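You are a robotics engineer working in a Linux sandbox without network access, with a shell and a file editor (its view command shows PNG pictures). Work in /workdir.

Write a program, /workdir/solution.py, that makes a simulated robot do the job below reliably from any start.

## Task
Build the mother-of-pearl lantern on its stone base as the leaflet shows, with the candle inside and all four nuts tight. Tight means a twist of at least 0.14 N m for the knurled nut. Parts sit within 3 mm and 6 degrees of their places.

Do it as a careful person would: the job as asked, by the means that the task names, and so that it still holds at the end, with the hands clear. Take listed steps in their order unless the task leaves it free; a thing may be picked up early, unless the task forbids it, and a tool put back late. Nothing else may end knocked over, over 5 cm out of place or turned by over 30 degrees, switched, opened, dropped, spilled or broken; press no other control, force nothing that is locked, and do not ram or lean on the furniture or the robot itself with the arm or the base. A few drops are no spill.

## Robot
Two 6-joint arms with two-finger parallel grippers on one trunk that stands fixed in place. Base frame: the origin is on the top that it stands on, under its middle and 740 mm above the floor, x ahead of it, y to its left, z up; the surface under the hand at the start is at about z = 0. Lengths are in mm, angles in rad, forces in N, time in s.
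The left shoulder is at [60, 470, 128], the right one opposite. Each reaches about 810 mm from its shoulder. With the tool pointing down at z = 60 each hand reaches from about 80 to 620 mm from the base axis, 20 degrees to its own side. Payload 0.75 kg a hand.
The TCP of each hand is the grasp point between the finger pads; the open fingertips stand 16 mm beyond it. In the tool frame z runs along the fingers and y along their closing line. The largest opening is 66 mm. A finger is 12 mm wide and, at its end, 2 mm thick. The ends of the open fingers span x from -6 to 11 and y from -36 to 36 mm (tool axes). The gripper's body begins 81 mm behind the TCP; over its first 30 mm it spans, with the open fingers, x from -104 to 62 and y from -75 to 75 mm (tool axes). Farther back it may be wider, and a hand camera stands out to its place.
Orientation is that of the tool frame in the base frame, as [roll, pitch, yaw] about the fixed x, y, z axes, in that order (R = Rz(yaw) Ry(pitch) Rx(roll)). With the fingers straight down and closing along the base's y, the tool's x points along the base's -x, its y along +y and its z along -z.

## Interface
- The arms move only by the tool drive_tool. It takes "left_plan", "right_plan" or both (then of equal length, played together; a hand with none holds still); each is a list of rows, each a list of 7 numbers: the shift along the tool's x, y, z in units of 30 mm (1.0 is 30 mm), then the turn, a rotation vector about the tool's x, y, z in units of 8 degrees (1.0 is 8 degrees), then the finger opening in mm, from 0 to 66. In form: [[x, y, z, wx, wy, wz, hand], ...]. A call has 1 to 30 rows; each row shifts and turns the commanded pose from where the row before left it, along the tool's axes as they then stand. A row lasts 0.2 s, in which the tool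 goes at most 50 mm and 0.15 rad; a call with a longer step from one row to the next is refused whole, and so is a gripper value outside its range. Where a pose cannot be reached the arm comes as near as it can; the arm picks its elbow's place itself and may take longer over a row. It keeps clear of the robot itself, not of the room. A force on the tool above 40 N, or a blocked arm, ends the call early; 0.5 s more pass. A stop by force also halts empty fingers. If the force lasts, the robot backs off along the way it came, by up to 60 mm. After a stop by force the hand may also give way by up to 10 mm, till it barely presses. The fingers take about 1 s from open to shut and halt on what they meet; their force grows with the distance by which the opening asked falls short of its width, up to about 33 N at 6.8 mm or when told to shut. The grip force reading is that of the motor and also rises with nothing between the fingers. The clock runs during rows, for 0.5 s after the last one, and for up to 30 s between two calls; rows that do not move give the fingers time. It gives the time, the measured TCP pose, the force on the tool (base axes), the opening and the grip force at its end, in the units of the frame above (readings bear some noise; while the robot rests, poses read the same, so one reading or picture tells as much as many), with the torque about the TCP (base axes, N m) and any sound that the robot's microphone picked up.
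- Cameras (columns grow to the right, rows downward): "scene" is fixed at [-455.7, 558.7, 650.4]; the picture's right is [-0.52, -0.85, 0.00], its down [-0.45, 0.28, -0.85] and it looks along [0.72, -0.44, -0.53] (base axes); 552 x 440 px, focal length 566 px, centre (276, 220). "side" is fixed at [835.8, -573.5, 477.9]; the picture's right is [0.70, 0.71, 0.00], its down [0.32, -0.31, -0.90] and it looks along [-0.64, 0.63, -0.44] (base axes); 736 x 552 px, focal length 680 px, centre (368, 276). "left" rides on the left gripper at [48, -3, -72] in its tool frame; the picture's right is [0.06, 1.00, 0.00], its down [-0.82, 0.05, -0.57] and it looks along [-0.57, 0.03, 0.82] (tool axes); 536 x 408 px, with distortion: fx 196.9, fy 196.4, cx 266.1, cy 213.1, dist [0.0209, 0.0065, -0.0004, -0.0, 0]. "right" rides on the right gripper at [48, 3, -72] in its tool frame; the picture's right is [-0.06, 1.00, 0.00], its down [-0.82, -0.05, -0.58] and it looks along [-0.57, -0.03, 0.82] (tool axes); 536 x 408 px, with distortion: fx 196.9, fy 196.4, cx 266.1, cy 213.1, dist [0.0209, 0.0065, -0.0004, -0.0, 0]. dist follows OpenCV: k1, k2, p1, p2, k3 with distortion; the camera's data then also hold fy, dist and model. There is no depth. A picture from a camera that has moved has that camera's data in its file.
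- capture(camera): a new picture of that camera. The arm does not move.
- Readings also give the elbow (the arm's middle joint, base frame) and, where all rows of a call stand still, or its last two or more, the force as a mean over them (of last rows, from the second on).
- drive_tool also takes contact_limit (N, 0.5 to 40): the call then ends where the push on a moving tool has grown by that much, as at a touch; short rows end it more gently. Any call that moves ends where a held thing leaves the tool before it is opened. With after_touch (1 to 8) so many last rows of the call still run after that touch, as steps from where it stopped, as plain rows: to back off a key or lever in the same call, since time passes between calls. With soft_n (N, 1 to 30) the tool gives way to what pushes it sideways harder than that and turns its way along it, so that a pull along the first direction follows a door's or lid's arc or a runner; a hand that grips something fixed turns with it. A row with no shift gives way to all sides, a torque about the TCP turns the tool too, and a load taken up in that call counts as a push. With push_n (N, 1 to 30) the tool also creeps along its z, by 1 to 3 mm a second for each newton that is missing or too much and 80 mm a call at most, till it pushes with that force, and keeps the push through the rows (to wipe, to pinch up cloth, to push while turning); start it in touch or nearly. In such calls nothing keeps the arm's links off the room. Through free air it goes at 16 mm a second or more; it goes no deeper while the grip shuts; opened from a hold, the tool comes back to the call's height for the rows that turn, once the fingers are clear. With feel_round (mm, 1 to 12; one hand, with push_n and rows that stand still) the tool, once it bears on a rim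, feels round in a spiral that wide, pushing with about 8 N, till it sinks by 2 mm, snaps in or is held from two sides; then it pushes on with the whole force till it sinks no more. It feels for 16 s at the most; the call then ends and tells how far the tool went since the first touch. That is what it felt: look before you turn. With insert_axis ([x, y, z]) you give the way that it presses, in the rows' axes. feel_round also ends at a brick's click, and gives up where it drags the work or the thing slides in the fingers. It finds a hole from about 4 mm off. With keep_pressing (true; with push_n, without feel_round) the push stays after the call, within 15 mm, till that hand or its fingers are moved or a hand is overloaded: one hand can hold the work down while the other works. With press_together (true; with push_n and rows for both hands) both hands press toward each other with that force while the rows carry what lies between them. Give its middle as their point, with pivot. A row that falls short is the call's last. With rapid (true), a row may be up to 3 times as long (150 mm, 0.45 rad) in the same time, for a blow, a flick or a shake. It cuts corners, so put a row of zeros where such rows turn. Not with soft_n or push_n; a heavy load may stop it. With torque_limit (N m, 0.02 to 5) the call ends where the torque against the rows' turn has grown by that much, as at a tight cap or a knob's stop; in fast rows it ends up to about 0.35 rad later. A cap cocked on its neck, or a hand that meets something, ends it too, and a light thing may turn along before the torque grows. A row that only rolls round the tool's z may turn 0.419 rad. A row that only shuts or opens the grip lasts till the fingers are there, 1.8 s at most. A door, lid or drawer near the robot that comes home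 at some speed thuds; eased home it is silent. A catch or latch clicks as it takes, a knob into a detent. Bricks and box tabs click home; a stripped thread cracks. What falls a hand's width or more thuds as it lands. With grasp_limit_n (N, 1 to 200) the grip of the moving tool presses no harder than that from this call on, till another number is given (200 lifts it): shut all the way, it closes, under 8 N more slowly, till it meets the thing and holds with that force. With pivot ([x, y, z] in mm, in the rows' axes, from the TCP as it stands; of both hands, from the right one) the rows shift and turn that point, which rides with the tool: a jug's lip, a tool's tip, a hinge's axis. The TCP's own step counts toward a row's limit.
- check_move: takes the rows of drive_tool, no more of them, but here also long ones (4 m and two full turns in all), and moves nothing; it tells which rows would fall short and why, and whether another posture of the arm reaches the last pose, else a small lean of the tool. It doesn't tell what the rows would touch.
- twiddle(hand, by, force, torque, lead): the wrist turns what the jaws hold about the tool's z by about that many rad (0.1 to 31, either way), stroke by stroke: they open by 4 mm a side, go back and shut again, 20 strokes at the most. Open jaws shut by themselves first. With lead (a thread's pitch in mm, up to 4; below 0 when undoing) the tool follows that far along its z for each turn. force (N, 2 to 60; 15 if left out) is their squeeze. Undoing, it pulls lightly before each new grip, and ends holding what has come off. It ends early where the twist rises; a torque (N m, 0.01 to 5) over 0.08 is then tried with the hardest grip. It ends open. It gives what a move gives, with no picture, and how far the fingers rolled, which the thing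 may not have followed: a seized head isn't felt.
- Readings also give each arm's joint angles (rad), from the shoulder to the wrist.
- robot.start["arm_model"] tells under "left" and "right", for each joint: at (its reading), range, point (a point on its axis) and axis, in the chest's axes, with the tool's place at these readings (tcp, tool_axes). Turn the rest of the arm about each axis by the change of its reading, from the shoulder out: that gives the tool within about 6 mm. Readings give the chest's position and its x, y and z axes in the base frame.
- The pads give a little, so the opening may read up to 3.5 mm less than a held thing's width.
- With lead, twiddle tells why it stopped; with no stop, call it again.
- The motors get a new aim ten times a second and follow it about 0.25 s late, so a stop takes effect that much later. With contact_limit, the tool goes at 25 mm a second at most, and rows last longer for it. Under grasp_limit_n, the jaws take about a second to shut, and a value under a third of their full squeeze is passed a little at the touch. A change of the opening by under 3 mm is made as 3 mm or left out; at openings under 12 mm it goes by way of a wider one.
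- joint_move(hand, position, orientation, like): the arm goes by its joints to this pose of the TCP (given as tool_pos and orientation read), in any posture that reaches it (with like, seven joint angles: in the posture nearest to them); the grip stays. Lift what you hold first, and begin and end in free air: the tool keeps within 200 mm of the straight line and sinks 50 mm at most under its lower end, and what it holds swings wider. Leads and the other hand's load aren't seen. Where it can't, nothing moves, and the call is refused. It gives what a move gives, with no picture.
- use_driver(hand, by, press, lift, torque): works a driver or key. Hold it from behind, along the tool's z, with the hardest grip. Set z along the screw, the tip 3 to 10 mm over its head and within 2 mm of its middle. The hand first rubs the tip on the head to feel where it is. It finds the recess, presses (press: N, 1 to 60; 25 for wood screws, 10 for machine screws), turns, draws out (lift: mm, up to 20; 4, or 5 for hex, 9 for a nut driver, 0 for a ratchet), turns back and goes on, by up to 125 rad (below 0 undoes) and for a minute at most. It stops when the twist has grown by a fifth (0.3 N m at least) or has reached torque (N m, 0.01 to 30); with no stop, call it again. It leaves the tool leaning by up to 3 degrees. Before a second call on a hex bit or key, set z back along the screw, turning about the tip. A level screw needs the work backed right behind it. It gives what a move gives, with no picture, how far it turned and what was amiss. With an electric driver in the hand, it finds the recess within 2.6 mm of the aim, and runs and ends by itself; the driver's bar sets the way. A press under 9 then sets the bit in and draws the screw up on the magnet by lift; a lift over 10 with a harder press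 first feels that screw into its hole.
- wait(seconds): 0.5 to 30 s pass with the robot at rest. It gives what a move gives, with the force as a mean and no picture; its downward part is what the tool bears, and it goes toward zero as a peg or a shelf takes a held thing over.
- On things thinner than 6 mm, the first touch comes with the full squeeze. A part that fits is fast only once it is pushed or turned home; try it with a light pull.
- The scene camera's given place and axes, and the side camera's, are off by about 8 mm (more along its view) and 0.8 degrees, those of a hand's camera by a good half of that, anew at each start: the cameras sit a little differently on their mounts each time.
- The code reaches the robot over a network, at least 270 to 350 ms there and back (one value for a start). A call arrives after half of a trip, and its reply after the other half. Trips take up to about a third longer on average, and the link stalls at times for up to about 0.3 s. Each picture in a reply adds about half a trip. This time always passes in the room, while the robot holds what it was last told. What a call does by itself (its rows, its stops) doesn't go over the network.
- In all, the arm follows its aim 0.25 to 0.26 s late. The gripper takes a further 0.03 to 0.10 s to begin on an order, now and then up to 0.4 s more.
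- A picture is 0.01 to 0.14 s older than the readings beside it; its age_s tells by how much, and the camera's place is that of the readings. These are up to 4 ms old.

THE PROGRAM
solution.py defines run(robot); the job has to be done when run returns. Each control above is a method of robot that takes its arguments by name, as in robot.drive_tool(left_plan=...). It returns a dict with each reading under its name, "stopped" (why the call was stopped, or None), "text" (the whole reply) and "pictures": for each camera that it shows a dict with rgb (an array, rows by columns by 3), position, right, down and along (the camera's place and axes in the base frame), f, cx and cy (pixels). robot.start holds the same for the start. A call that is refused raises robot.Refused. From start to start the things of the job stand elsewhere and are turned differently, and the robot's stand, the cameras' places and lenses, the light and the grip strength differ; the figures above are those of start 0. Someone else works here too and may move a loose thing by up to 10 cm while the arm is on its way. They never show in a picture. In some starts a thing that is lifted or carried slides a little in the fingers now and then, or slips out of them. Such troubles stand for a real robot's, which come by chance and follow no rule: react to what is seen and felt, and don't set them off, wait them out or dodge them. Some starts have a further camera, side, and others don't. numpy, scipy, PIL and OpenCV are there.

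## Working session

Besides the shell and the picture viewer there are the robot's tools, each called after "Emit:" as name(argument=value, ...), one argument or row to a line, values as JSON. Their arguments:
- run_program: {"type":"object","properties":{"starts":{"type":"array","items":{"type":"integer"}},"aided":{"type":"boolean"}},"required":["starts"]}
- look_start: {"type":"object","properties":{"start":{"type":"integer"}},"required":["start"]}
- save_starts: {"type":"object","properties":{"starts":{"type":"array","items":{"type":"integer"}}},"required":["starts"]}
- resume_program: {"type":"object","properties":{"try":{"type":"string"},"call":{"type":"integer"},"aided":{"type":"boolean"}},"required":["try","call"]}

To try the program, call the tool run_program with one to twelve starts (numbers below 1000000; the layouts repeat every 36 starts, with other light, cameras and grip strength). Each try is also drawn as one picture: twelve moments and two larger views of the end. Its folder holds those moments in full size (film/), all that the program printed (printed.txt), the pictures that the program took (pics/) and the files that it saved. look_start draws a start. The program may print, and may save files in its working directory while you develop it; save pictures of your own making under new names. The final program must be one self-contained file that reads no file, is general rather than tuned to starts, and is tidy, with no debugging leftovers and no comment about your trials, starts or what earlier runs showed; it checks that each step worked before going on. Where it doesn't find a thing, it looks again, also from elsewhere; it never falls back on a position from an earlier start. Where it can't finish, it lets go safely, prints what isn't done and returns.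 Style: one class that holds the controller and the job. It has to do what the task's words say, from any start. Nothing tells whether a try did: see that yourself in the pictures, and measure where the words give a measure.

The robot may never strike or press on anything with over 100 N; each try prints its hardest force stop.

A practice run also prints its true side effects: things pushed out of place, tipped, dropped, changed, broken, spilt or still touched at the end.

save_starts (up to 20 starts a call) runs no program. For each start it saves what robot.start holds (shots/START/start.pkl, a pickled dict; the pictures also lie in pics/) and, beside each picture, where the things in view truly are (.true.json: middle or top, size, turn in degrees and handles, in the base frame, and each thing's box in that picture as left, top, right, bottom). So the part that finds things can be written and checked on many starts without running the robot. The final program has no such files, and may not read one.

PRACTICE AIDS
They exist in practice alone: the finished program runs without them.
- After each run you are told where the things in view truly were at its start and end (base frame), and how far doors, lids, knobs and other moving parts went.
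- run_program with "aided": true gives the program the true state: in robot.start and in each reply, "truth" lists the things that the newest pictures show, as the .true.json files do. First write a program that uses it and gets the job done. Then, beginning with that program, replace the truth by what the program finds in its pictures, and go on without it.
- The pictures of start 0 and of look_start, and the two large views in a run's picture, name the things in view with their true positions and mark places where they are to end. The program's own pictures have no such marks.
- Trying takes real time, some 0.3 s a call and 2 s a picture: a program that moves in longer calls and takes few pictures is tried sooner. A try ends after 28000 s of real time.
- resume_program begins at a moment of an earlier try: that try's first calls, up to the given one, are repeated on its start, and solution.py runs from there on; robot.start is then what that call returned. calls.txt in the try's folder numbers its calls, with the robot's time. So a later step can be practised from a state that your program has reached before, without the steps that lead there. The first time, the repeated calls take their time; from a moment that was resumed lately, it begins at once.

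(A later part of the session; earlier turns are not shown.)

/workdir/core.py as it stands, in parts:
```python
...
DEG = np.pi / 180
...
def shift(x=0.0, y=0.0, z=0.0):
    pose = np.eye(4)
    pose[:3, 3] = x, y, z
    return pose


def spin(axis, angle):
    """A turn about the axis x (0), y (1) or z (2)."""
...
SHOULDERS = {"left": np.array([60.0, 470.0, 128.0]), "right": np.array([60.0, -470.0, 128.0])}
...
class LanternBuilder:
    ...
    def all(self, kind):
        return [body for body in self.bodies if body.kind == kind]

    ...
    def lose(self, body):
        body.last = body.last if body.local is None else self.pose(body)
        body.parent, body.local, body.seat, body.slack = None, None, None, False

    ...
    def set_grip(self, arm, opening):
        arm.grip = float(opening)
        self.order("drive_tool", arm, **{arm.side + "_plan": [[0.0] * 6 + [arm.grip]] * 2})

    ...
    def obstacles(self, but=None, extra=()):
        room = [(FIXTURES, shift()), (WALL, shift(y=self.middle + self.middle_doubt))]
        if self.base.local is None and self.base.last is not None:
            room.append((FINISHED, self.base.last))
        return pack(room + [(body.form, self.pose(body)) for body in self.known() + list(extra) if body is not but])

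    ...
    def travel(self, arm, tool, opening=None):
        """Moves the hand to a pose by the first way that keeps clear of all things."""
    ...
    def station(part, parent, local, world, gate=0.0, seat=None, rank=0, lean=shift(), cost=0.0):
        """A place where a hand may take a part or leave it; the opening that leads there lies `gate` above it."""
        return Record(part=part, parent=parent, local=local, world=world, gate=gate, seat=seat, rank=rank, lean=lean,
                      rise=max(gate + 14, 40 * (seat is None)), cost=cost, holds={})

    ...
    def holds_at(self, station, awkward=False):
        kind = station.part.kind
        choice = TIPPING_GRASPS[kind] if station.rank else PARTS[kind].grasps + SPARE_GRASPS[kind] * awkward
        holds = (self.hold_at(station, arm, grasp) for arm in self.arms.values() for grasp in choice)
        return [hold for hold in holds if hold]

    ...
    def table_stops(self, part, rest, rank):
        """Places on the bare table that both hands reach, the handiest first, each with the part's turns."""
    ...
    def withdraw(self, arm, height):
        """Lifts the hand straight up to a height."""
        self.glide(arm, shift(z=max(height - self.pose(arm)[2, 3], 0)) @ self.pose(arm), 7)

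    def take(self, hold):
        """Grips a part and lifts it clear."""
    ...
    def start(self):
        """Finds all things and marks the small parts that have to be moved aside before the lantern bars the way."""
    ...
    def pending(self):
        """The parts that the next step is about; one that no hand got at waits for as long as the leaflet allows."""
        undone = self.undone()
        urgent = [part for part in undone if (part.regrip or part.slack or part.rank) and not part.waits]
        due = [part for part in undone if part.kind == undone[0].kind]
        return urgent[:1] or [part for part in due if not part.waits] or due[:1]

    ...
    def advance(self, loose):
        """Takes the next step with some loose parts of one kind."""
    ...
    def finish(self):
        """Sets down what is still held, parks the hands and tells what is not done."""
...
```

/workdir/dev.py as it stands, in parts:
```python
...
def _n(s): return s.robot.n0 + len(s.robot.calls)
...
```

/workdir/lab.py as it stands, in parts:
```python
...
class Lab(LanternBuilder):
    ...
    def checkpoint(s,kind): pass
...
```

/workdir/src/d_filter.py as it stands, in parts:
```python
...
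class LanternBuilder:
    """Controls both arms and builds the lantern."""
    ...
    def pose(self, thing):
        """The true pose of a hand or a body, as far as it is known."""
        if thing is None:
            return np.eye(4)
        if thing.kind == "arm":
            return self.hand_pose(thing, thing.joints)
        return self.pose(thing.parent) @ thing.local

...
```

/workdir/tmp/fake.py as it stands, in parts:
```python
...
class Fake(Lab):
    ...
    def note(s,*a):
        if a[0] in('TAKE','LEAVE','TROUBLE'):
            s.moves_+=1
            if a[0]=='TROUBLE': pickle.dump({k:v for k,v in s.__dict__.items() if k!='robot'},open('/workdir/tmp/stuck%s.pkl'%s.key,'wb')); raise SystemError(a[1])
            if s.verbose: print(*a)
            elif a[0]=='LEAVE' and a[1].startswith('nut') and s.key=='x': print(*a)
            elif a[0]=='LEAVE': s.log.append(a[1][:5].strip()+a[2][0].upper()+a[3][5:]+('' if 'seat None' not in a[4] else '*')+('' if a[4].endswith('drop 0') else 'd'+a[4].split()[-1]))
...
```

```bash
cd /workdir && cat mk.py; cat dev.py; for f in tmp/go1.py tmp/go2.py tmp/go3.py tmp/drops.py; do echo "== $f"; cat $f; done | head -120
```

```text
"""mk.py [dev|final] [extra file]: joins src/*.py into solution.py"""
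import sys,glob,re
mode=sys.argv[1] if len(sys.argv)>1 else 'dev'
src=''.join(open(f).read() for f in sorted(glob.glob('/workdir/src/[a-z]_*.py')))
if mode=='final':
    src=''.join(l for l in src.splitlines(True) if not l.rstrip().endswith('# DEV'))
    open('/workdir/solution.py','w').write(src)
else:
    open('/workdir/core.py','w').write(src)
    if mode=='dev':
        extra=''.join(open(f).read() for f in sys.argv[2:])
        open('/workdir/solution.py','w').write(src+open('/workdir/dev.py').read()+extra)


# ---- development only ----
import pickle as _pickle, time as _time, os as _os, traceback as _tb
np.set_printoptions(suppress=True, linewidth=200, precision=2)
class _Recorder:
    def __init__(self, robot):
        self._r = robot; self.Refused = robot.Refused; self.start = robot.start; self.calls = []; self.n0 = 0
    def __getattr__(self, name):
        def call(**kw):
            try:
                out = getattr(self._r, name)(**kw)
            except self.Refused as e:
                self.calls.append((name, kw, 'REFUSED ' + str(e))); raise
            slim = dict(out); slim['pictures'] = {c: {k: v for k, v in p.items() if k != 'rgb'} for c, p in out.get('pictures', {}).items()}
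            self.calls.append((name, kw, slim))
            return out
        return call
_moves = []
def _n(s): return s.robot.n0 + len(s.robot.calls)
def _note(s, *a): print('%4d' % _n(s), *a, flush=True)
def _trace(s, view, bodies, edges, match, share):
    if not hasattr(view, 'marks'): view.marks = {}
    view.marks[getattr(bodies[0], 'name', 'f')] = (edges.places, match.support, share)
def _keep(s, view):
    im = cv2.resize(np.clip(view.rgb[:, :, ::-1], 0, 255).astype(np.uint8), None, fx=2, fy=2, interpolation=cv2.INTER_CUBIC)
    for places, support, share in getattr(view, 'marks', {}).values():
        for (u, v), g in zip(places, support):
            col = (255, 0, 255) if share < 0.25 else (0, 255, 0) if g > 0.3 else (0, 200, 255) if g > 0.1 else (0, 0, 255)
            cv2.circle(im, (int(((u + .5) * 2 - .5) * 16), int(((v + .5) * 2 - .5) * 16)), 18, col, -1, cv2.LINE_AA, 4)
    cv2.imwrite('o%04d.jpg' % _n(s), im, [cv2.IMWRITE_JPEG_QUALITY, 80])
def _tally(s, arm, start, path, learn):
    _moves.append(dict(n=_n(s), side=arm.side, start=start, path=np.array(path), end=arm.joints, aim=arm.aim, way=arm.way, leads=arm.leads.copy(), learn=learn, held=arm.held and arm.held.kind))
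def _show(s, T):
    d = step_of(T); return '(%.1f %.1f %.1f | %.1f %.1f %.1f)' % (*d[:3], *(d[3:] / DEG))
def _describe(s, h):
    s.note('LEAVE' if h.arm.held else 'TAKE', (h.arm.held or h.station.part).name, h.arm.side, 'tilt %.0f' % np.degrees(np.arctan2(h.grasp.tool[0, 2], -h.grasp.tool[2, 2])),
           '%s seat %s q %s cost %.1f drop %d' % (s.place_of(h.station)[:3, 3].round(), h.station.seat, s.joints_to(h.arm, s.place_of(h.station) @ h.like @ h.grasp.tool).round(2), h.cost, h.drop))
def _checkpoint(s, kind):
    d = {k: v for k, v in s.__dict__.items() if k != 'robot'}
    _pickle.dump(d, open('ck%04d.pkl' % _n(s), 'wb'))
for _k, _v in dict(note=_note, trace=_trace, keep=_keep, tally=_tally, show=_show, describe=_describe, checkpoint=_checkpoint).items(): setattr(LanternBuilder, _k, _v)
def _resume(robot, path):
    s = LanternBuilder.__new__(LanternBuilder); s.__dict__.update(_pickle.load(open(path, 'rb'))); s.robot = robot
    robot.n0 = int(path[-8:-4])
    for b in s.bodies: b.form = SHAPES[b.kind]; b.__dict__.setdefault('slack', False); b.__dict__.setdefault('rank', 0); b.__dict__.setdefault('tried', [])
    s.__dict__.setdefault('middle',s.base.local[1,3]); s.__dict__.setdefault('middle_doubt',0)
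    for a in s.arms.values(): a.__dict__.setdefault('goal',a.joints); a.__dict__.setdefault('beyond',np.zeros(6))
    for a in s.arms.values(): a.__dict__.setdefault('table',(0.08,0.02,5.1))
    s.__dict__.setdefault('stands', []); s.__dict__.setdefault('setbacks', 0)
    return s
_run = run
def main(robot): _run(robot)
def run(robot):
    rec = _Recorder(robot)
    try:
        main(rec)
    except Exception:
        print(_tb.format_exc()[-400:])
    finally:
        _pickle.dump((robot.start, rec.calls), open('calls.pkl', 'wb')); _pickle.dump(_moves, open('moves.pkl', 'wb'))
        print('calls', len(rec.calls), 'cpu %.0f' % _time.process_time(), ' ' * 1500)
== tmp/go1.py
def go(s):
    n = s.all("nut")[0]
    s.stands = []
    for _ in range(12):
        s.checkpoint(None)
        try:
            s.advance([n])
        except Trouble as t:
            s.note("TROUBLE", t); s.setbacks += 1
        if n.seat is not None: break
    s.finish()
== tmp/go2.py
def go(s):
    try: s.build()
    finally: s.finish()
== tmp/go3.py
def go(s):
    def true_turn(nut, arm):
        T = s.robot.capture(camera=arm.side).get("truth") or []
        p = s.pose(nut)[:2, 3]
        c = [t for t in T if "nut" in t["name"] and norm(np.array(t["centre"][:2]) - p) < 25]
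        return "/%.0f" % (-c[0]["yaw"] % 360) if c else ""
    def undo(nut, count):
        stations = [st for st in s.free_seats(nut, s.obstacles(nut)) if st.seat == nut.seat]
        hold = min([h for st in stations for h in s.holds_at(st)], key=lambda h: h.cost)
        arm = hold.arm
        wrist = s.joints_to(arm, s.place_of(hold.station) @ hold.like @ hold.grasp.tool)[5]
        def tool(rise=0.0):
            knurl = s.pose(s.base) @ shift(*nut.local[:3, 3]) @ shift(z=KNURL + rise)
            return knurl @ hold.like @ shift(z=-KNURL) @ hold.grasp.tool @ shift(0, 0, -0.5)
        hold.like = hold.like @ spin(2, wrist)
        s.call_on(arm); s.travel(arm, tool(25), hold.grasp.opening); s.look(arm)
        note, LanternBuilder.note = LanternBuilder.note, lambda *a: None
        for tries in range(4):
            miss = step_of(inv(tool()) @ s.pose(arm))
            if (abs(miss[:3]) < [0.9, 1.8, 3.2]).all(): break
            s.glide(arm, tool(), 5, again=tries > 0); s.look(arm)
        s.relax(arm)
        rows = [(0, 0, true_turn(nut, arm))]
        s.set_grip(arm, 0); w0 = arm.joints[5]
        for k in range(count):
            tw = []
            for _ in range(4):
                s.roll(arm, arm.aim[5] - 0.02); tw.append(s.twist(arm))
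            rows.append((np.degrees(w0 - arm.joints[5]), -np.mean(tw), true_turn(nut, arm)))
            if k > 3 and rows[-1][1] + rows[-2][1] < 0.12: break
        s.set_grip(arm, hold.grasp.opening)
        print("UNDO", nut.name, " ".join("%.0f/%.2f%s" % r for r in rows), flush=True)
        s.look(arm, dragged=True)
        LanternBuilder.note = note
        s.withdraw(arm, tool(25)[2, 3])
    for nut in s.all("nut")[::-1]:
        undo(nut, 18)
        s.screw_down(nut)
        undo(nut, 22)
    print(" " * 1500)
== tmp/drops.py
import sys; sys.path[:0]=['/workdir']
from lab import *
L=Lab(start_of(0)); arm=L.arms['left']
world=pack([(SHAPES['base'],shift())]+[(SHAPES['post'],s) for s in PARTS['post'].seats]+[(SHAPES['candle'],shift(z=34))])
hand=pack([(PALM,shift())]+[(b.form,b.local) for o in (3,14) for b in L.fingers(arm,o)])
seat=PARTS['panel'].seats[0]
for tilt in (-36,-24,-12,-6,0,6,12,24,36,48):
  out=[]
  for x in (-15,-10,-5,0,5,10,15):
    g=grasps((x,0,42),4,{tilt:0},8)[0]; r=[]
    for need in (1,4):
      for drop in range(0,100,2):
        if min(clearance(hand,shift(z=z)@seat@g.tool,world,8) for z in range(drop,125,6))>need: break
      r.append(drop)
    out.append('%2d/%2d'%tuple(r))
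  print('%4d'%tilt,' '.join(out))
```

```bash
cd /workdir && cat > tmp/tumble.py <<'EOF'

def main(robot):
    s = LanternBuilder(robot); s.start(); rng = np.random.default_rng(int(robot.start["left_tool_pos"][0] * 10))
    def step(parts):
        s.checkpoint(None)
        try: s.advance(parts)
        except Trouble as t: s.note("TROUBLE", t); s.setbacks += 1
    for _ in range(24):
        if s.pending()[0].kind == "cup" and not any(a.held for a in s.arms.values()): break
        step(s.pending())
    plain = LanternBuilder.takes_of; force = []
    def takes_of(self, parts, awkward=False):
        if force and parts[0].rank == 1 and not parts[0].tried:
            return [h for h in plain(self, parts, True) if h.station.cost > 0]
        return plain(self, parts, awkward)
    LanternBuilder.takes_of = takes_of
    results = []
    for nut in s.all("nut")[:3]:
        s.setbacks = 0; force.clear()
        try:
            holds = s.holds_at(s.station(nut, None, s.pose(nut), s.obstacles(nut)))
            if not holds or nut.rank: continue
            hold = min(holds, key=lambda h: h.cost); arm = hold.arm
            s.take(hold)
            stop = next(s.table_stops(nut, shift(), 0))[0]
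            az = np.arctan2(*(stop.local[:2, 3] - SHOULDERS[arm.side][:2])[::-1])
            tool = shift(*stop.local[:3, 3]) @ shift(z=rng.uniform(35, 50)) @ spin(2, az) @ spin(1, np.pi - 50 * DEG) @ spin(2, rng.uniform(-0.6, 0.6))
            s.travel(arm, tool); s.set_grip(arm, 50); arm.held = None; s.lose(nut); nut.tried = []
            s.withdraw(arm, 120)
        except Trouble as t:
            s.note("HARNESS", t); continue
        force.append(1); ranks = ""; n0 = _n(s)
        for k in range(20):
            step([nut])
            if nut.rank and nut.tried and force: force.clear()
            ranks += "-" if nut.local is None else "h" if nut.parent else str(nut.rank)
            if ranks[-1] == "0": break
        results.append("%s %s (%d calls)" % (nut.name, ranks, _n(s) - n0))
    s.finish()
    print("RESULT", results, " " * 1200)
EOF
python mk.py dev tmp/tumble.py
```

```text
(no output)
```

Emit:
run_program(
  starts=[265,258,260,262,263,264,266,269],
)

```text
start 265: the program ran to its end; ended at 860 s after 358 calls; force stops 0; side effects: none; picture: runs/037_start265/film.png
truly, at the start (base frame, mm): candle cup middle [61.0, 155.0, 10.0], turned 61.0 degrees; pillar candle middle [412.0, 470.0, 20.0], turned -2.0 degrees; corner post middle [261.0, 347.0, 64.0], turned -92.0 degrees; corner post middle [259.0, 293.0, 64.0], turned -92.0 degrees; corner post middle [257.0, 239.0, 64.0], turned -92.0 degrees; corner post middle [255.0, 185.0, 64.0], turned -92.0 degrees; carved panel middle [376.0, 311.0, 25.0], turned 4.0 degrees; carved panel middle [379.0, 265.0, 25.0], turned 4.0 degrees; carved panel middle [382.0, 219.0, 25.0], turned 4.0 degrees; carved panel middle [385.0, 173.0, 25.0], turned 4.0 degrees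; shell pane middle [394.0, -174.0, 34.0], turned -17.0 degrees; shell pane middle [381.0, -218.0, 34.0], turned -17.0 degrees; shell pane middle [368.0, -262.0, 34.0], turned -17.0 degrees; shell pane middle [354.0, -306.0, 34.0], turned -17.0 degrees; top frame middle [320.0, -420.0, 19.0], turned -90.0 degrees; copper cowl middle [259.0, 439.0, 26.0], turned 94.0 degrees
truly, at the end (base frame, mm): candle cup middle [61.0, 155.0, 10.0], turned 61.0 degrees; pillar candle middle [412.0, 470.0, 20.0], turned -2.0 degrees; corner post middle [261.0, 347.0, 64.0], turned -92.0 degrees; corner post middle [259.0, 293.0, 64.0], turned -92.0 degrees; corner post middle [257.0, 239.0, 64.0], turned -92.0 degrees; corner post middle [255.0, 185.0, 64.0], turned -92.0 degrees; carved panel middle [376.0, 311.0, 25.0], turned 4.0 degrees; carved panel middle [379.0, 265.0, 25.0], turned 4.0 degrees; carved panel middle [382.0, 219.0, 25.0], turned 4.0 degrees; carved panel middle [385.0, 173.0, 25.0], turned 4.0 degrees; shell pane middle [394.0, -174.0, 34.0], turned -17.0 degrees; shell pane middle [381.0, -218.0, 34.0], turned -17.0 degrees; shell pane middle [368.0, -262.0, 34.0], turned -17.0 degrees; shell pane middle [354.0, -306.0, 34.0], turned -17.0 degrees; top frame middle [320.0, -420.0, 19.0], turned -90.0 degrees; copper cowl middle [259.0, 439.0, 26.0], turned 94.0 degrees
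                                                                                                                                                                                                                                                                                                                                                                                                                                                                                                                                                                                                                                                                                                                                                                                                                                                                                                                                                                                                                     
calls 358 cpu 99

start 258: the program ran to its end; ended at 542 s after 222 calls; force stops 0; side effects: none; picture: runs/037_start258/film.png
truly, at the start (base frame, mm): candle cup middle [376.0, 374.0, 10.0], turned 36.0 degrees; pillar candle middle [47.0, 103.0, 20.0], turned 22.0 degrees; corner post middle [218.0, 240.0, 64.0], turned -84.0 degrees; corner post middle [224.0, 186.0, 64.0], turned -84.0 degrees; corner post middle [230.0, 132.0, 64.0], turned -84.0 degrees; corner post middle [236.0, 79.0, 64.0], turned -84.0 degrees; carved panel middle [344.0, 244.0, 25.0], turned -4.0 degrees; carved panel middle [341.0, 198.0, 25.0], turned -4.0 degrees; carved panel middle [338.0, 152.0, 25.0], turned -4.0 degrees; carved panel middle [335.0, 106.0, 25.0], turned -4.0 degrees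; shell pane middle [278.0, -215.0, 34.0], turned 18.0 degrees; shell pane middle [292.0, -259.0, 34.0], turned 18.0 degrees; shell pane middle [306.0, -303.0, 34.0], turned 18.0 degrees; shell pane middle [320.0, -347.0, 34.0], turned 18.0 degrees; top frame middle [334.0, -463.0, 19.0], turned -89.0 degrees; copper cowl middle [212.0, 381.0, 26.0], turned -89.0 degrees
truly, at the end (base frame, mm): candle cup middle [376.0, 374.0, 10.0], turned 36.0 degrees; pillar candle middle [47.0, 103.0, 20.0], turned 22.0 degrees; corner post middle [218.0, 240.0, 64.0], turned -84.0 degrees; corner post middle [224.0, 186.0, 64.0], turned -84.0 degrees; corner post middle [230.0, 132.0, 64.0], turned -84.0 degrees; corner post middle [236.0, 79.0, 64.0], turned -84.0 degrees; carved panel middle [344.0, 244.0, 25.0], turned -4.0 degrees; carved panel middle [341.0, 198.0, 25.0], turned -4.0 degrees; carved panel middle [338.0, 152.0, 25.0], turned -4.0 degrees; carved panel middle [335.0, 106.0, 25.0], turned -4.0 degrees; shell pane middle [278.0, -215.0, 34.0], turned 18.0 degrees; shell pane middle [292.0, -259.0, 34.0], turned 18.0 degrees; shell pane middle [306.0, -303.0, 34.0], turned 18.0 degrees; shell pane middle [320.0, -347.0, 34.0], turned 18.0 degrees; top frame middle [334.0, -463.0, 19.0], turned -89.0 degrees; copper cowl middle [212.0, 381.0, 26.0], turned -89.0 degrees
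                                                                                                                                                                                                                                                                                                                                                                                                                                                                                                                                                                                                                                                                                                                                                                                                                                                                                                                                                                                                                     
calls 222 cpu 78

start 260: the program ran to its end; ended at 787 s after 339 calls; force stops 0; side effects: none; picture: runs/037_start260/film.png
truly, at the start (base frame, mm): candle cup middle [337.0, 364.0, 10.0], turned 104.0 degrees; pillar candle middle [543.0, 279.0, 20.0], turned -25.0 degrees; corner post middle [144.0, 253.0, 64.0], turned -81.0 degrees; corner post middle [153.0, 200.0, 64.0], turned -81.0 degrees; corner post middle [162.0, 146.0, 64.0], turned -81.0 degrees; corner post middle [171.0, 93.0, 64.0], turned -81.0 degrees; carved panel middle [368.0, 262.0, 25.0], turned -6.0 degrees; carved panel middle [363.0, 216.0, 25.0], turned -6.0 degrees; carved panel middle [358.0, 171.0, 25.0], turned -6.0 degrees; carved panel middle [353.0, 125.0, 25.0], turned -6.0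 degrees; shell pane middle [409.0, -139.0, 34.0], turned 0.0 degrees; shell pane middle [409.0, -185.0, 34.0], turned 0.0 degrees; shell pane middle [409.0, -231.0, 34.0], turned 0.0 degrees; shell pane middle [409.0, -277.0, 34.0], turned 0.0 degrees; top frame middle [407.0, -428.0, 19.0], turned -105.0 degrees; copper cowl middle [468.0, 401.0, 26.0], turned -155.0 degrees
truly, at the end (base frame, mm): candle cup middle [337.0, 364.0, 10.0], turned 104.0 degrees; pillar candle middle [543.0, 279.0, 20.0], turned -25.0 degrees; corner post middle [144.0, 253.0, 64.0], turned -81.0 degrees; corner post middle [153.0, 200.0, 64.0], turned -81.0 degrees; corner post middle [162.0, 146.0, 64.0], turned -81.0 degrees; corner post middle [171.0, 93.0, 64.0], turned -81.0 degrees; carved panel middle [368.0, 262.0, 25.0], turned -6.0 degrees; carved panel middle [363.0, 216.0, 25.0], turned -6.0 degrees; carved panel middle [358.0, 171.0, 25.0], turned -6.0 degrees; carved panel middle [353.0, 125.0, 25.0], turned -6.0 degrees; shell pane middle [409.0, -139.0, 34.0], turned 0.0 degrees; shell pane middle [409.0, -185.0, 34.0], turned 0.0 degrees; shell pane middle [409.0, -231.0, 34.0], turned 0.0 degrees; shell pane middle [409.0, -277.0, 34.0], turned 0.0 degrees; top frame middle [407.0, -428.0, 19.0], turned -105.0 degrees; copper cowl middle [468.0, 401.0, 26.0], turned -155.0 degrees
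                                                                                                                                                                                                                                                                                                                                                                                                                                                                                                                                                                                                                                                                                                                                                                                                                                                                                                                                                                                                                    
calls 339 cpu 106

start 262: the program ran to its end; ended at 637 s after 279 calls; force stops 0; side effects: none; picture: runs/037_start262/film.png
truly, at the start (base frame, mm): candle cup middle [158.0, 152.0, 10.0], turned -96.0 degrees; pillar candle middle [246.0, 483.0, 20.0], turned 159.0 degrees; corner post middle [250.0, 289.0, 64.0], turned -79.0 degrees; corner post middle [260.0, 236.0, 64.0], turned -79.0 degrees; corner post middle [271.0, 183.0, 64.0], turned -79.0 degrees; corner post middle [281.0, 130.0, 64.0], turned -79.0 degrees; carved panel middle [386.0, 337.0, 25.0], turned -5.0 degrees; carved panel middle [383.0, 291.0, 25.0], turned -5.0 degrees; carved panel middle [379.0, 245.0, 25.0], turned -5.0 degrees; carved panel middle [375.0, 199.0, 25.0], turned -5.0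 degrees; shell pane middle [380.0, -156.0, 34.0], turned 0.0 degrees; shell pane middle [380.0, -202.0, 34.0], turned 0.0 degrees; shell pane middle [380.0, -248.0, 34.0], turned 0.0 degrees; shell pane middle [380.0, -294.0, 34.0], turned 0.0 degrees; top frame middle [206.0, -330.0, 19.0], turned -112.0 degrees; copper cowl middle [532.0, 370.0, 26.0], turned 73.0 degrees
truly, at the end (base frame, mm): candle cup middle [158.0, 152.0, 10.0], turned -96.0 degrees; pillar candle middle [246.0, 483.0, 20.0], turned 159.0 degrees; corner post middle [250.0, 289.0, 64.0], turned -79.0 degrees; corner post middle [260.0, 236.0, 64.0], turned -79.0 degrees; corner post middle [271.0, 183.0, 64.0], turned -79.0 degrees; corner post middle [281.0, 130.0, 64.0], turned -79.0 degrees; carved panel middle [386.0, 337.0, 25.0], turned -5.0 degrees; carved panel middle [383.0, 291.0, 25.0], turned -5.0 degrees; carved panel middle [379.0, 245.0, 25.0], turned -5.0 degrees; carved panel middle [375.0, 199.0, 25.0], turned -5.0 degrees; shell pane middle [380.0, -156.0, 34.0], turned 0.0 degrees; shell pane middle [380.0, -202.0, 34.0], turned 0.0 degrees; shell pane middle [380.0, -248.0, 34.0], turned 0.0 degrees; shell pane middle [380.0, -294.0, 34.0], turned 0.0 degrees; top frame middle [206.0, -330.0, 19.0], turned -112.0 degrees; copper cowl middle [532.0, 370.0, 26.0], turned 73.0 degrees
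                                                                                                                                                                                                                                                                                                                                                                                                                                                                                                                                                                                                                                                                                                                                                                                                                                                                                                                                                                                                                     
calls 279 cpu 84

start 263: the program ran to its end; ended at 530 s after 239 calls; force stops 0; side effects: none; picture: runs/037_start263/film.png
truly, at the start (base frame, mm): candle cup middle [102.0, 339.0, 10.0], turned 84.0 degrees; pillar candle middle [530.0, 155.0, 20.0], turned -123.0 degrees; corner post middle [41.0, 240.0, 64.0], turned -53.0 degrees; corner post middle [74.0, 197.0, 64.0], turned -53.0 degrees; corner post middle [106.0, 154.0, 64.0], turned -53.0 degrees; corner post middle [138.0, 110.0, 64.0], turned -53.0 degrees; carved panel middle [334.0, 260.0, 25.0], turned 7.0 degrees; carved panel middle [340.0, 215.0, 25.0], turned 7.0 degrees; carved panel middle [346.0, 169.0, 25.0], turned 7.0 degrees; carved panel middle [352.0, 123.0, 25.0], turned 7.0 degrees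; shell pane middle [300.0, -217.0, 34.0], turned 2.0 degrees; shell pane middle [301.0, -263.0, 34.0], turned 2.0 degrees; shell pane middle [303.0, -309.0, 34.0], turned 2.0 degrees; shell pane middle [305.0, -355.0, 34.0], turned 2.0 degrees; top frame middle [306.0, -508.0, 19.0], turned -67.0 degrees; copper cowl middle [333.0, 390.0, 26.0], turned -94.0 degrees
truly, at the end (base frame, mm): candle cup middle [102.0, 339.0, 10.0], turned 84.0 degrees; pillar candle middle [530.0, 155.0, 20.0], turned -123.0 degrees; corner post middle [41.0, 240.0, 64.0], turned -53.0 degrees; corner post middle [74.0, 197.0, 64.0], turned -53.0 degrees; corner post middle [106.0, 154.0, 64.0], turned -53.0 degrees; corner post middle [138.0, 110.0, 64.0], turned -53.0 degrees; carved panel middle [334.0, 260.0, 25.0], turned 7.0 degrees; carved panel middle [340.0, 215.0, 25.0], turned 7.0 degrees; carved panel middle [346.0, 169.0, 25.0], turned 7.0 degrees; carved panel middle [352.0, 123.0, 25.0], turned 7.0 degrees; shell pane middle [300.0, -217.0, 34.0], turned 2.0 degrees; shell pane middle [301.0, -263.0, 34.0], turned 2.0 degrees; shell pane middle [303.0, -309.0, 34.0], turned 2.0 degrees; shell pane middle [305.0, -355.0, 34.0], turned 2.0 degrees; top frame middle [306.0, -508.0, 19.0], turned -67.0 degrees; copper cowl middle [333.0, 390.0, 26.0], turned -94.0 degrees
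                                                                                                                                                                                                                                                                                                                                                                                                                                                                                                                                                                                                                                                                                                                                                                                                                                                                                                                                                                                                                     
calls 239 cpu 74

start 264: the program ran to its end; ended at 474 s after 204 calls; force stops 0; side effects: none; picture: runs/037_start264/film.png
truly, at the start (base frame, mm): candle cup middle [327.0, 513.0, 10.0], turned -45.0 degrees; pillar candle middle [326.0, 613.0, 20.0], turned 119.0 degrees; corner post middle [241.0, 389.0, 64.0], turned -109.0 degrees; corner post middle [224.0, 338.0, 64.0], turned -109.0 degrees; corner post middle [206.0, 287.0, 64.0], turned -109.0 degrees; corner post middle [189.0, 236.0, 64.0], turned -109.0 degrees; carved panel middle [340.0, 404.0, 25.0], turned 1.0 degrees; carved panel middle [340.0, 358.0, 25.0], turned 1.0 degrees; carved panel middle [341.0, 312.0, 25.0], turned 1.0 degrees; carved panel middle [342.0, 266.0, 25.0], turned 1.0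 degrees; shell pane middle [374.0, -34.0, 34.0], turned -7.0 degrees; shell pane middle [369.0, -79.0, 34.0], turned -7.0 degrees; shell pane middle [363.0, -125.0, 34.0], turned -7.0 degrees; shell pane middle [358.0, -171.0, 34.0], turned -7.0 degrees; top frame middle [210.0, -288.0, 19.0], turned -77.0 degrees; copper cowl middle [566.0, 521.0, 26.0], turned 82.0 degrees
truly, at the end (base frame, mm): candle cup middle [327.0, 513.0, 10.0], turned -45.0 degrees; pillar candle middle [326.0, 613.0, 20.0], turned 119.0 degrees; corner post middle [241.0, 389.0, 64.0], turned -109.0 degrees; corner post middle [224.0, 338.0, 64.0], turned -109.0 degrees; corner post middle [206.0, 287.0, 64.0], turned -109.0 degrees; corner post middle [189.0, 236.0, 64.0], turned -109.0 degrees; carved panel middle [340.0, 404.0, 25.0], turned 1.0 degrees; carved panel middle [340.0, 358.0, 25.0], turned 1.0 degrees; carved panel middle [341.0, 312.0, 25.0], turned 1.0 degrees; carved panel middle [342.0, 266.0, 25.0], turned 1.0 degrees; shell pane middle [374.0, -34.0, 34.0], turned -7.0 degrees; shell pane middle [369.0, -79.0, 34.0], turned -7.0 degrees; shell pane middle [363.0, -125.0, 34.0], turned -7.0 degrees; shell pane middle [358.0, -171.0, 34.0], turned -7.0 degrees; top frame middle [210.0, -288.0, 19.0], turned -77.0 degrees; copper cowl middle [566.0, 521.0, 26.0], turned 82.0 degrees
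                                                                                                                                                                                                                                                                                                                                                                                                                                                                                                                                                                                                                                                                                                                                                                                                                                                                                                                                                                                                                     
calls 204 cpu 58

start 266: the program ran to its end; ended at 663 s after 308 calls; force stops 0; side effects: none; picture: runs/037_start266/film.png
truly, at the start (base frame, mm): candle cup middle [299.0, 341.0, 10.0], turned -5.0 degrees; pillar candle middle [408.0, 36.0, 20.0], turned -4.0 degrees; corner post middle [180.0, 182.0, 64.0], turned -106.0 degrees; corner post middle [165.0, 130.0, 64.0], turned -106.0 degrees; corner post middle [150.0, 78.0, 64.0], turned -106.0 degrees; corner post middle [135.0, 27.0, 64.0], turned -106.0 degrees; carved panel middle [293.0, 170.0, 25.0], turned 6.0 degrees; carved panel middle [298.0, 125.0, 25.0], turned 6.0 degrees; carved panel middle [303.0, 79.0, 25.0], turned 6.0 degrees; carved panel middle [309.0, 33.0, 25.0], turned 6.0 degrees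; shell pane middle [376.0, -219.0, 34.0], turned 5.0 degrees; shell pane middle [380.0, -265.0, 34.0], turned 5.0 degrees; shell pane middle [383.0, -311.0, 34.0], turned 5.0 degrees; shell pane middle [387.0, -356.0, 34.0], turned 5.0 degrees; top frame middle [317.0, -528.0, 19.0], turned -68.0 degrees; copper cowl middle [451.0, 250.0, 26.0], turned -166.0 degrees
truly, at the end (base frame, mm): candle cup middle [299.0, 341.0, 10.0], turned -5.0 degrees; pillar candle middle [408.0, 36.0, 20.0], turned -4.0 degrees; corner post middle [180.0, 182.0, 64.0], turned -106.0 degrees; corner post middle [165.0, 130.0, 64.0], turned -106.0 degrees; corner post middle [150.0, 78.0, 64.0], turned -106.0 degrees; corner post middle [135.0, 27.0, 64.0], turned -106.0 degrees; carved panel middle [293.0, 170.0, 25.0], turned 6.0 degrees; carved panel middle [298.0, 125.0, 25.0], turned 6.0 degrees; carved panel middle [303.0, 79.0, 25.0], turned 6.0 degrees; carved panel middle [309.0, 33.0, 25.0], turned 6.0 degrees; shell pane middle [376.0, -219.0, 34.0], turned 5.0 degrees; shell pane middle [380.0, -265.0, 34.0], turned 5.0 degrees; shell pane middle [383.0, -311.0, 34.0], turned 5.0 degrees; shell pane middle [387.0, -356.0, 34.0], turned 5.0 degrees; top frame middle [317.0, -528.0, 19.0], turned -68.0 degrees; copper cowl middle [451.0, 250.0, 26.0], turned -166.0 degrees
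                                                                                                                                                                                                                                                                                                                                                                                                                                                                                                                                                                                                                                                                                                                                                                                                                                                                                                                                                                                                                     
calls 308 cpu 92

start 269: the program ran to its end; ended at 633 s after 271 calls; force stops 0; side effects: none; picture: runs/037_start269/film.png
truly, at the start (base frame, mm): candle cup middle [259.0, 407.0, 10.0], turned -163.0 degrees; pillar candle middle [112.0, 168.0, 20.0], turned -26.0 degrees; corner post middle [290.0, 306.0, 64.0], turned -96.0 degrees; corner post middle [285.0, 253.0, 64.0], turned -96.0 degrees; corner post middle [280.0, 199.0, 64.0], turned -96.0 degrees; corner post middle [274.0, 145.0, 64.0], turned -96.0 degrees; carved panel middle [387.0, 267.0, 25.0], turned 10.0 degrees; carved panel middle [395.0, 221.0, 25.0], turned 10.0 degrees; carved panel middle [403.0, 176.0, 25.0], turned 10.0 degrees; carved panel middle [410.0, 130.0, 25.0], turned 10.0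 degrees; shell pane middle [356.0, -124.0, 34.0], turned -3.0 degrees; shell pane middle [353.0, -170.0, 34.0], turned -3.0 degrees; shell pane middle [350.0, -216.0, 34.0], turned -3.0 degrees; shell pane middle [348.0, -262.0, 34.0], turned -3.0 degrees; top frame middle [395.0, -449.0, 19.0], turned -53.0 degrees; copper cowl middle [547.0, 402.0, 26.0], turned 152.0 degrees
truly, at the end (base frame, mm): candle cup middle [259.0, 407.0, 10.0], turned -163.0 degrees; pillar candle middle [112.0, 168.0, 20.0], turned -26.0 degrees; corner post middle [290.0, 306.0, 64.0], turned -96.0 degrees; corner post middle [285.0, 253.0, 64.0], turned -96.0 degrees; corner post middle [280.0, 199.0, 64.0], turned -96.0 degrees; corner post middle [274.0, 145.0, 64.0], turned -96.0 degrees; carved panel middle [387.0, 267.0, 25.0], turned 10.0 degrees; carved panel middle [395.0, 221.0, 25.0], turned 10.0 degrees; carved panel middle [403.0, 176.0, 25.0], turned 10.0 degrees; carved panel middle [410.0, 130.0, 25.0], turned 10.0 degrees; shell pane middle [356.0, -124.0, 34.0], turned -3.0 degrees; shell pane middle [353.0, -170.0, 34.0], turned -3.0 degrees; shell pane middle [350.0, -216.0, 34.0], turned -3.0 degrees; shell pane middle [348.0, -262.0, 34.0], turned -3.0 degrees; top frame middle [395.0, -449.0, 19.0], turned -53.0 degrees; copper cowl middle [547.0, 402.0, 26.0], turned 152.0 degrees
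                                                                                                                                                                                                                                                                                                                                                                                                                                                                                                                                                                                                                                                                                                                                                                                                                                                                                                                                                                                                                     
calls 271 cpu 90
```

```bash
cd /workdir && for r in runs/037_*; do echo "${r: -3} $(grep RESULT $r/printed.txt | cut -c8-170 | sed 's/ *$//')"; grep "TROUBLE\|HARNESS" $r/printed.txt | cut -c1-70 | tr '\n' ';'; echo; done; grep -v "discover\|  to " runs/037_start265/printed.txt | sed -n 1,32p | cut -c1-130
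```

```text
258 ['nut 1 1h-0 (60 calls)', 'nut 3 1h0 (47 calls)']
  70 TROUBLE the nut has slid in the fingers; 136 TROUBLE the nut is not where it was left; 157 HARNESS the nut is not where it was;
260 ['nut 1 1h1-1h1h0 (108 calls)', 'nut 2 1h-0 (66 calls)', 'nut 3 1h0 (42 calls)']
 134 TROUBLE the nut is not where it was; 255 TROUBLE the nut is not where it was left;
262 ['nut 1 2hh1h1h0 (94 calls)', 'nut 3 -1h-0 (83 calls)']
 106 TROUBLE the nut has slid in the fingers; 174 HARNESS the left hand has no free way; 255 TROUBLE the nut is not where it was left;
263 ['nut 1 1h0 (40 calls)', 'nut 3 1hh-1h0 (81 calls)']
 142 HARNESS the right arm was stopped: out of reach; 188 TROUBLE the nut has slid in the fingers; 199 TROUBLE the nut is not where it was left;
264 ['nut 2 -2h-1hh0 (105 calls)']
  63 HARNESS the right hand has no free way; 136 TROUBLE the nut is not where it was left; 172 TROUBLE the nut has slid in the fingers; 201 HARNESS the left arm was stopped: out of reach;
265 ['nut 1 1h1h0 (61 calls)', 'nut 2 1h1-1h1h0 (110 calls)', 'nut 3 2h1h0 (70 calls)']
 210 TROUBLE the nut is not where it was;
266 ['nut 1 2h1h0 (59 calls)', 'nut 2 1h0 (37 calls)', 'nut 3 1h1-1h1h0 (114 calls)']
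 238 TROUBLE the nut is not where it was;
269 ['nut 1 2h1h0 (64 calls)', 'nut 2 2h1h0 (62 calls)']
  58 TROUBLE the nut is not where it was; 264 HARNESS the left hand has no free way;
  54 TAKE nut 4 right tilt -12 [ 217. -421.    0.] seat None q [ 0.22 -0.2   2.58  0.11  0.96  0.23] cost 0.0 drop 0
  57 confirm 1.0776776244826167 1.0776776244826167
  59 take miss [ 0.1 -0.1  0.1] [-0.  -0.2 -0.3] share 0.98
  60 gripped 20.9 of 22.0 25.3
  62 held (-0.2 -0.3 1.4 | 0.2 -12.4 0.0) share 0.83
  62 LEAVE nut 4 right tilt -24 [160. -40.   0.] seat None q [1.32 0.74 1.18 0.07 1.64 0.06] cost 0.0 drop 0
  73 left (-5.9 -0.9 0.0 | 0.0 0.0 0.0) share 1.29
  76 confirm 0.8693776184892026 0.8693776184892026
  78 take miss [-0.4  0.2 -0.7] [ 0.  -0.1 -0.1] share 0.94
  79 gripped 20.9 of 22.0 25.1
  81 held (-0.6 0.0 -0.6 | 0.1 0.4 -0.0) share 0.64
 108 TAKE nut 1 left tilt -132 [ 54. 100.  11.] seat None q [-1.22  0.26  2.21 -1.07  0.85 -0.9 ] cost 3.2 drop 0
 112 confirm 0.8533651084758679 0.8533651084758679
 114 take miss [ 1.2  0.6 -0.6] [ 0.2  0.3 -0.1] share 0.62
 115 gripped 22.0 of 22.0 24.7
 117 held (-1.0 -0.2 1.4 | -0.1 -0.5 0.2) share 0.38
 117 LEAVE nut 1 left tilt -132 [125.  31.  11.] seat None q [-1.33  0.96  0.89 -0.21  2.02 -0.26] cost 0.9 drop 0
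 127 left (0.0 -2.1 -2.0 | 1.2 0.0 0.0) share 0.37
 127 TAKE nut 1 left tilt -45 [125.  28.  11.] seat None q [-1.63  0.24  2.28  1.72  0.43 -2.13] cost 2.8 drop 0
 131 second chance 0.7743355908711861
 131 confirm 0.7743355908711861 0.7743355908711861
 133 take miss [-1.4  0.1 -0.9] [0.3 0.2 0.1] share 0.62
 134 gripped 21.6 of 22.0 25.5
 136 held (0.9 0.0 3.6 | 0.2 0.7 0.2) share 0.67
 136 LEAVE nut 1 left tilt -44 [180.  80.   0.] seat None q [-1.48  0.78  1.25  0.43  1.78  0.6 ] cost 0.1 drop 0
 147 left (1.7 2.1 0.0 | 0.0 0.0 0.0) share 1.10
 152 confirm 0.8738821540281808 0.8738821540281808
 154 take miss [-1.  -0.3 -0.9] [-0.1 -0.3 -0.3] share 0.91
 155 gripped 20.9 of 22.0 25.1
 157 held (0.9 -0.1 0.3 | 0.2 0.8 -0.0) share 0.71
 164 STOP out of reach [129.  27. 129.]
A view is left out: the right arm was stopped: out of reach.
```

```bash
cd /workdir && python mk.py dev && rm -rf tmp/src_038 && cp -r src tmp/src_038
```

```text
(no output)
```

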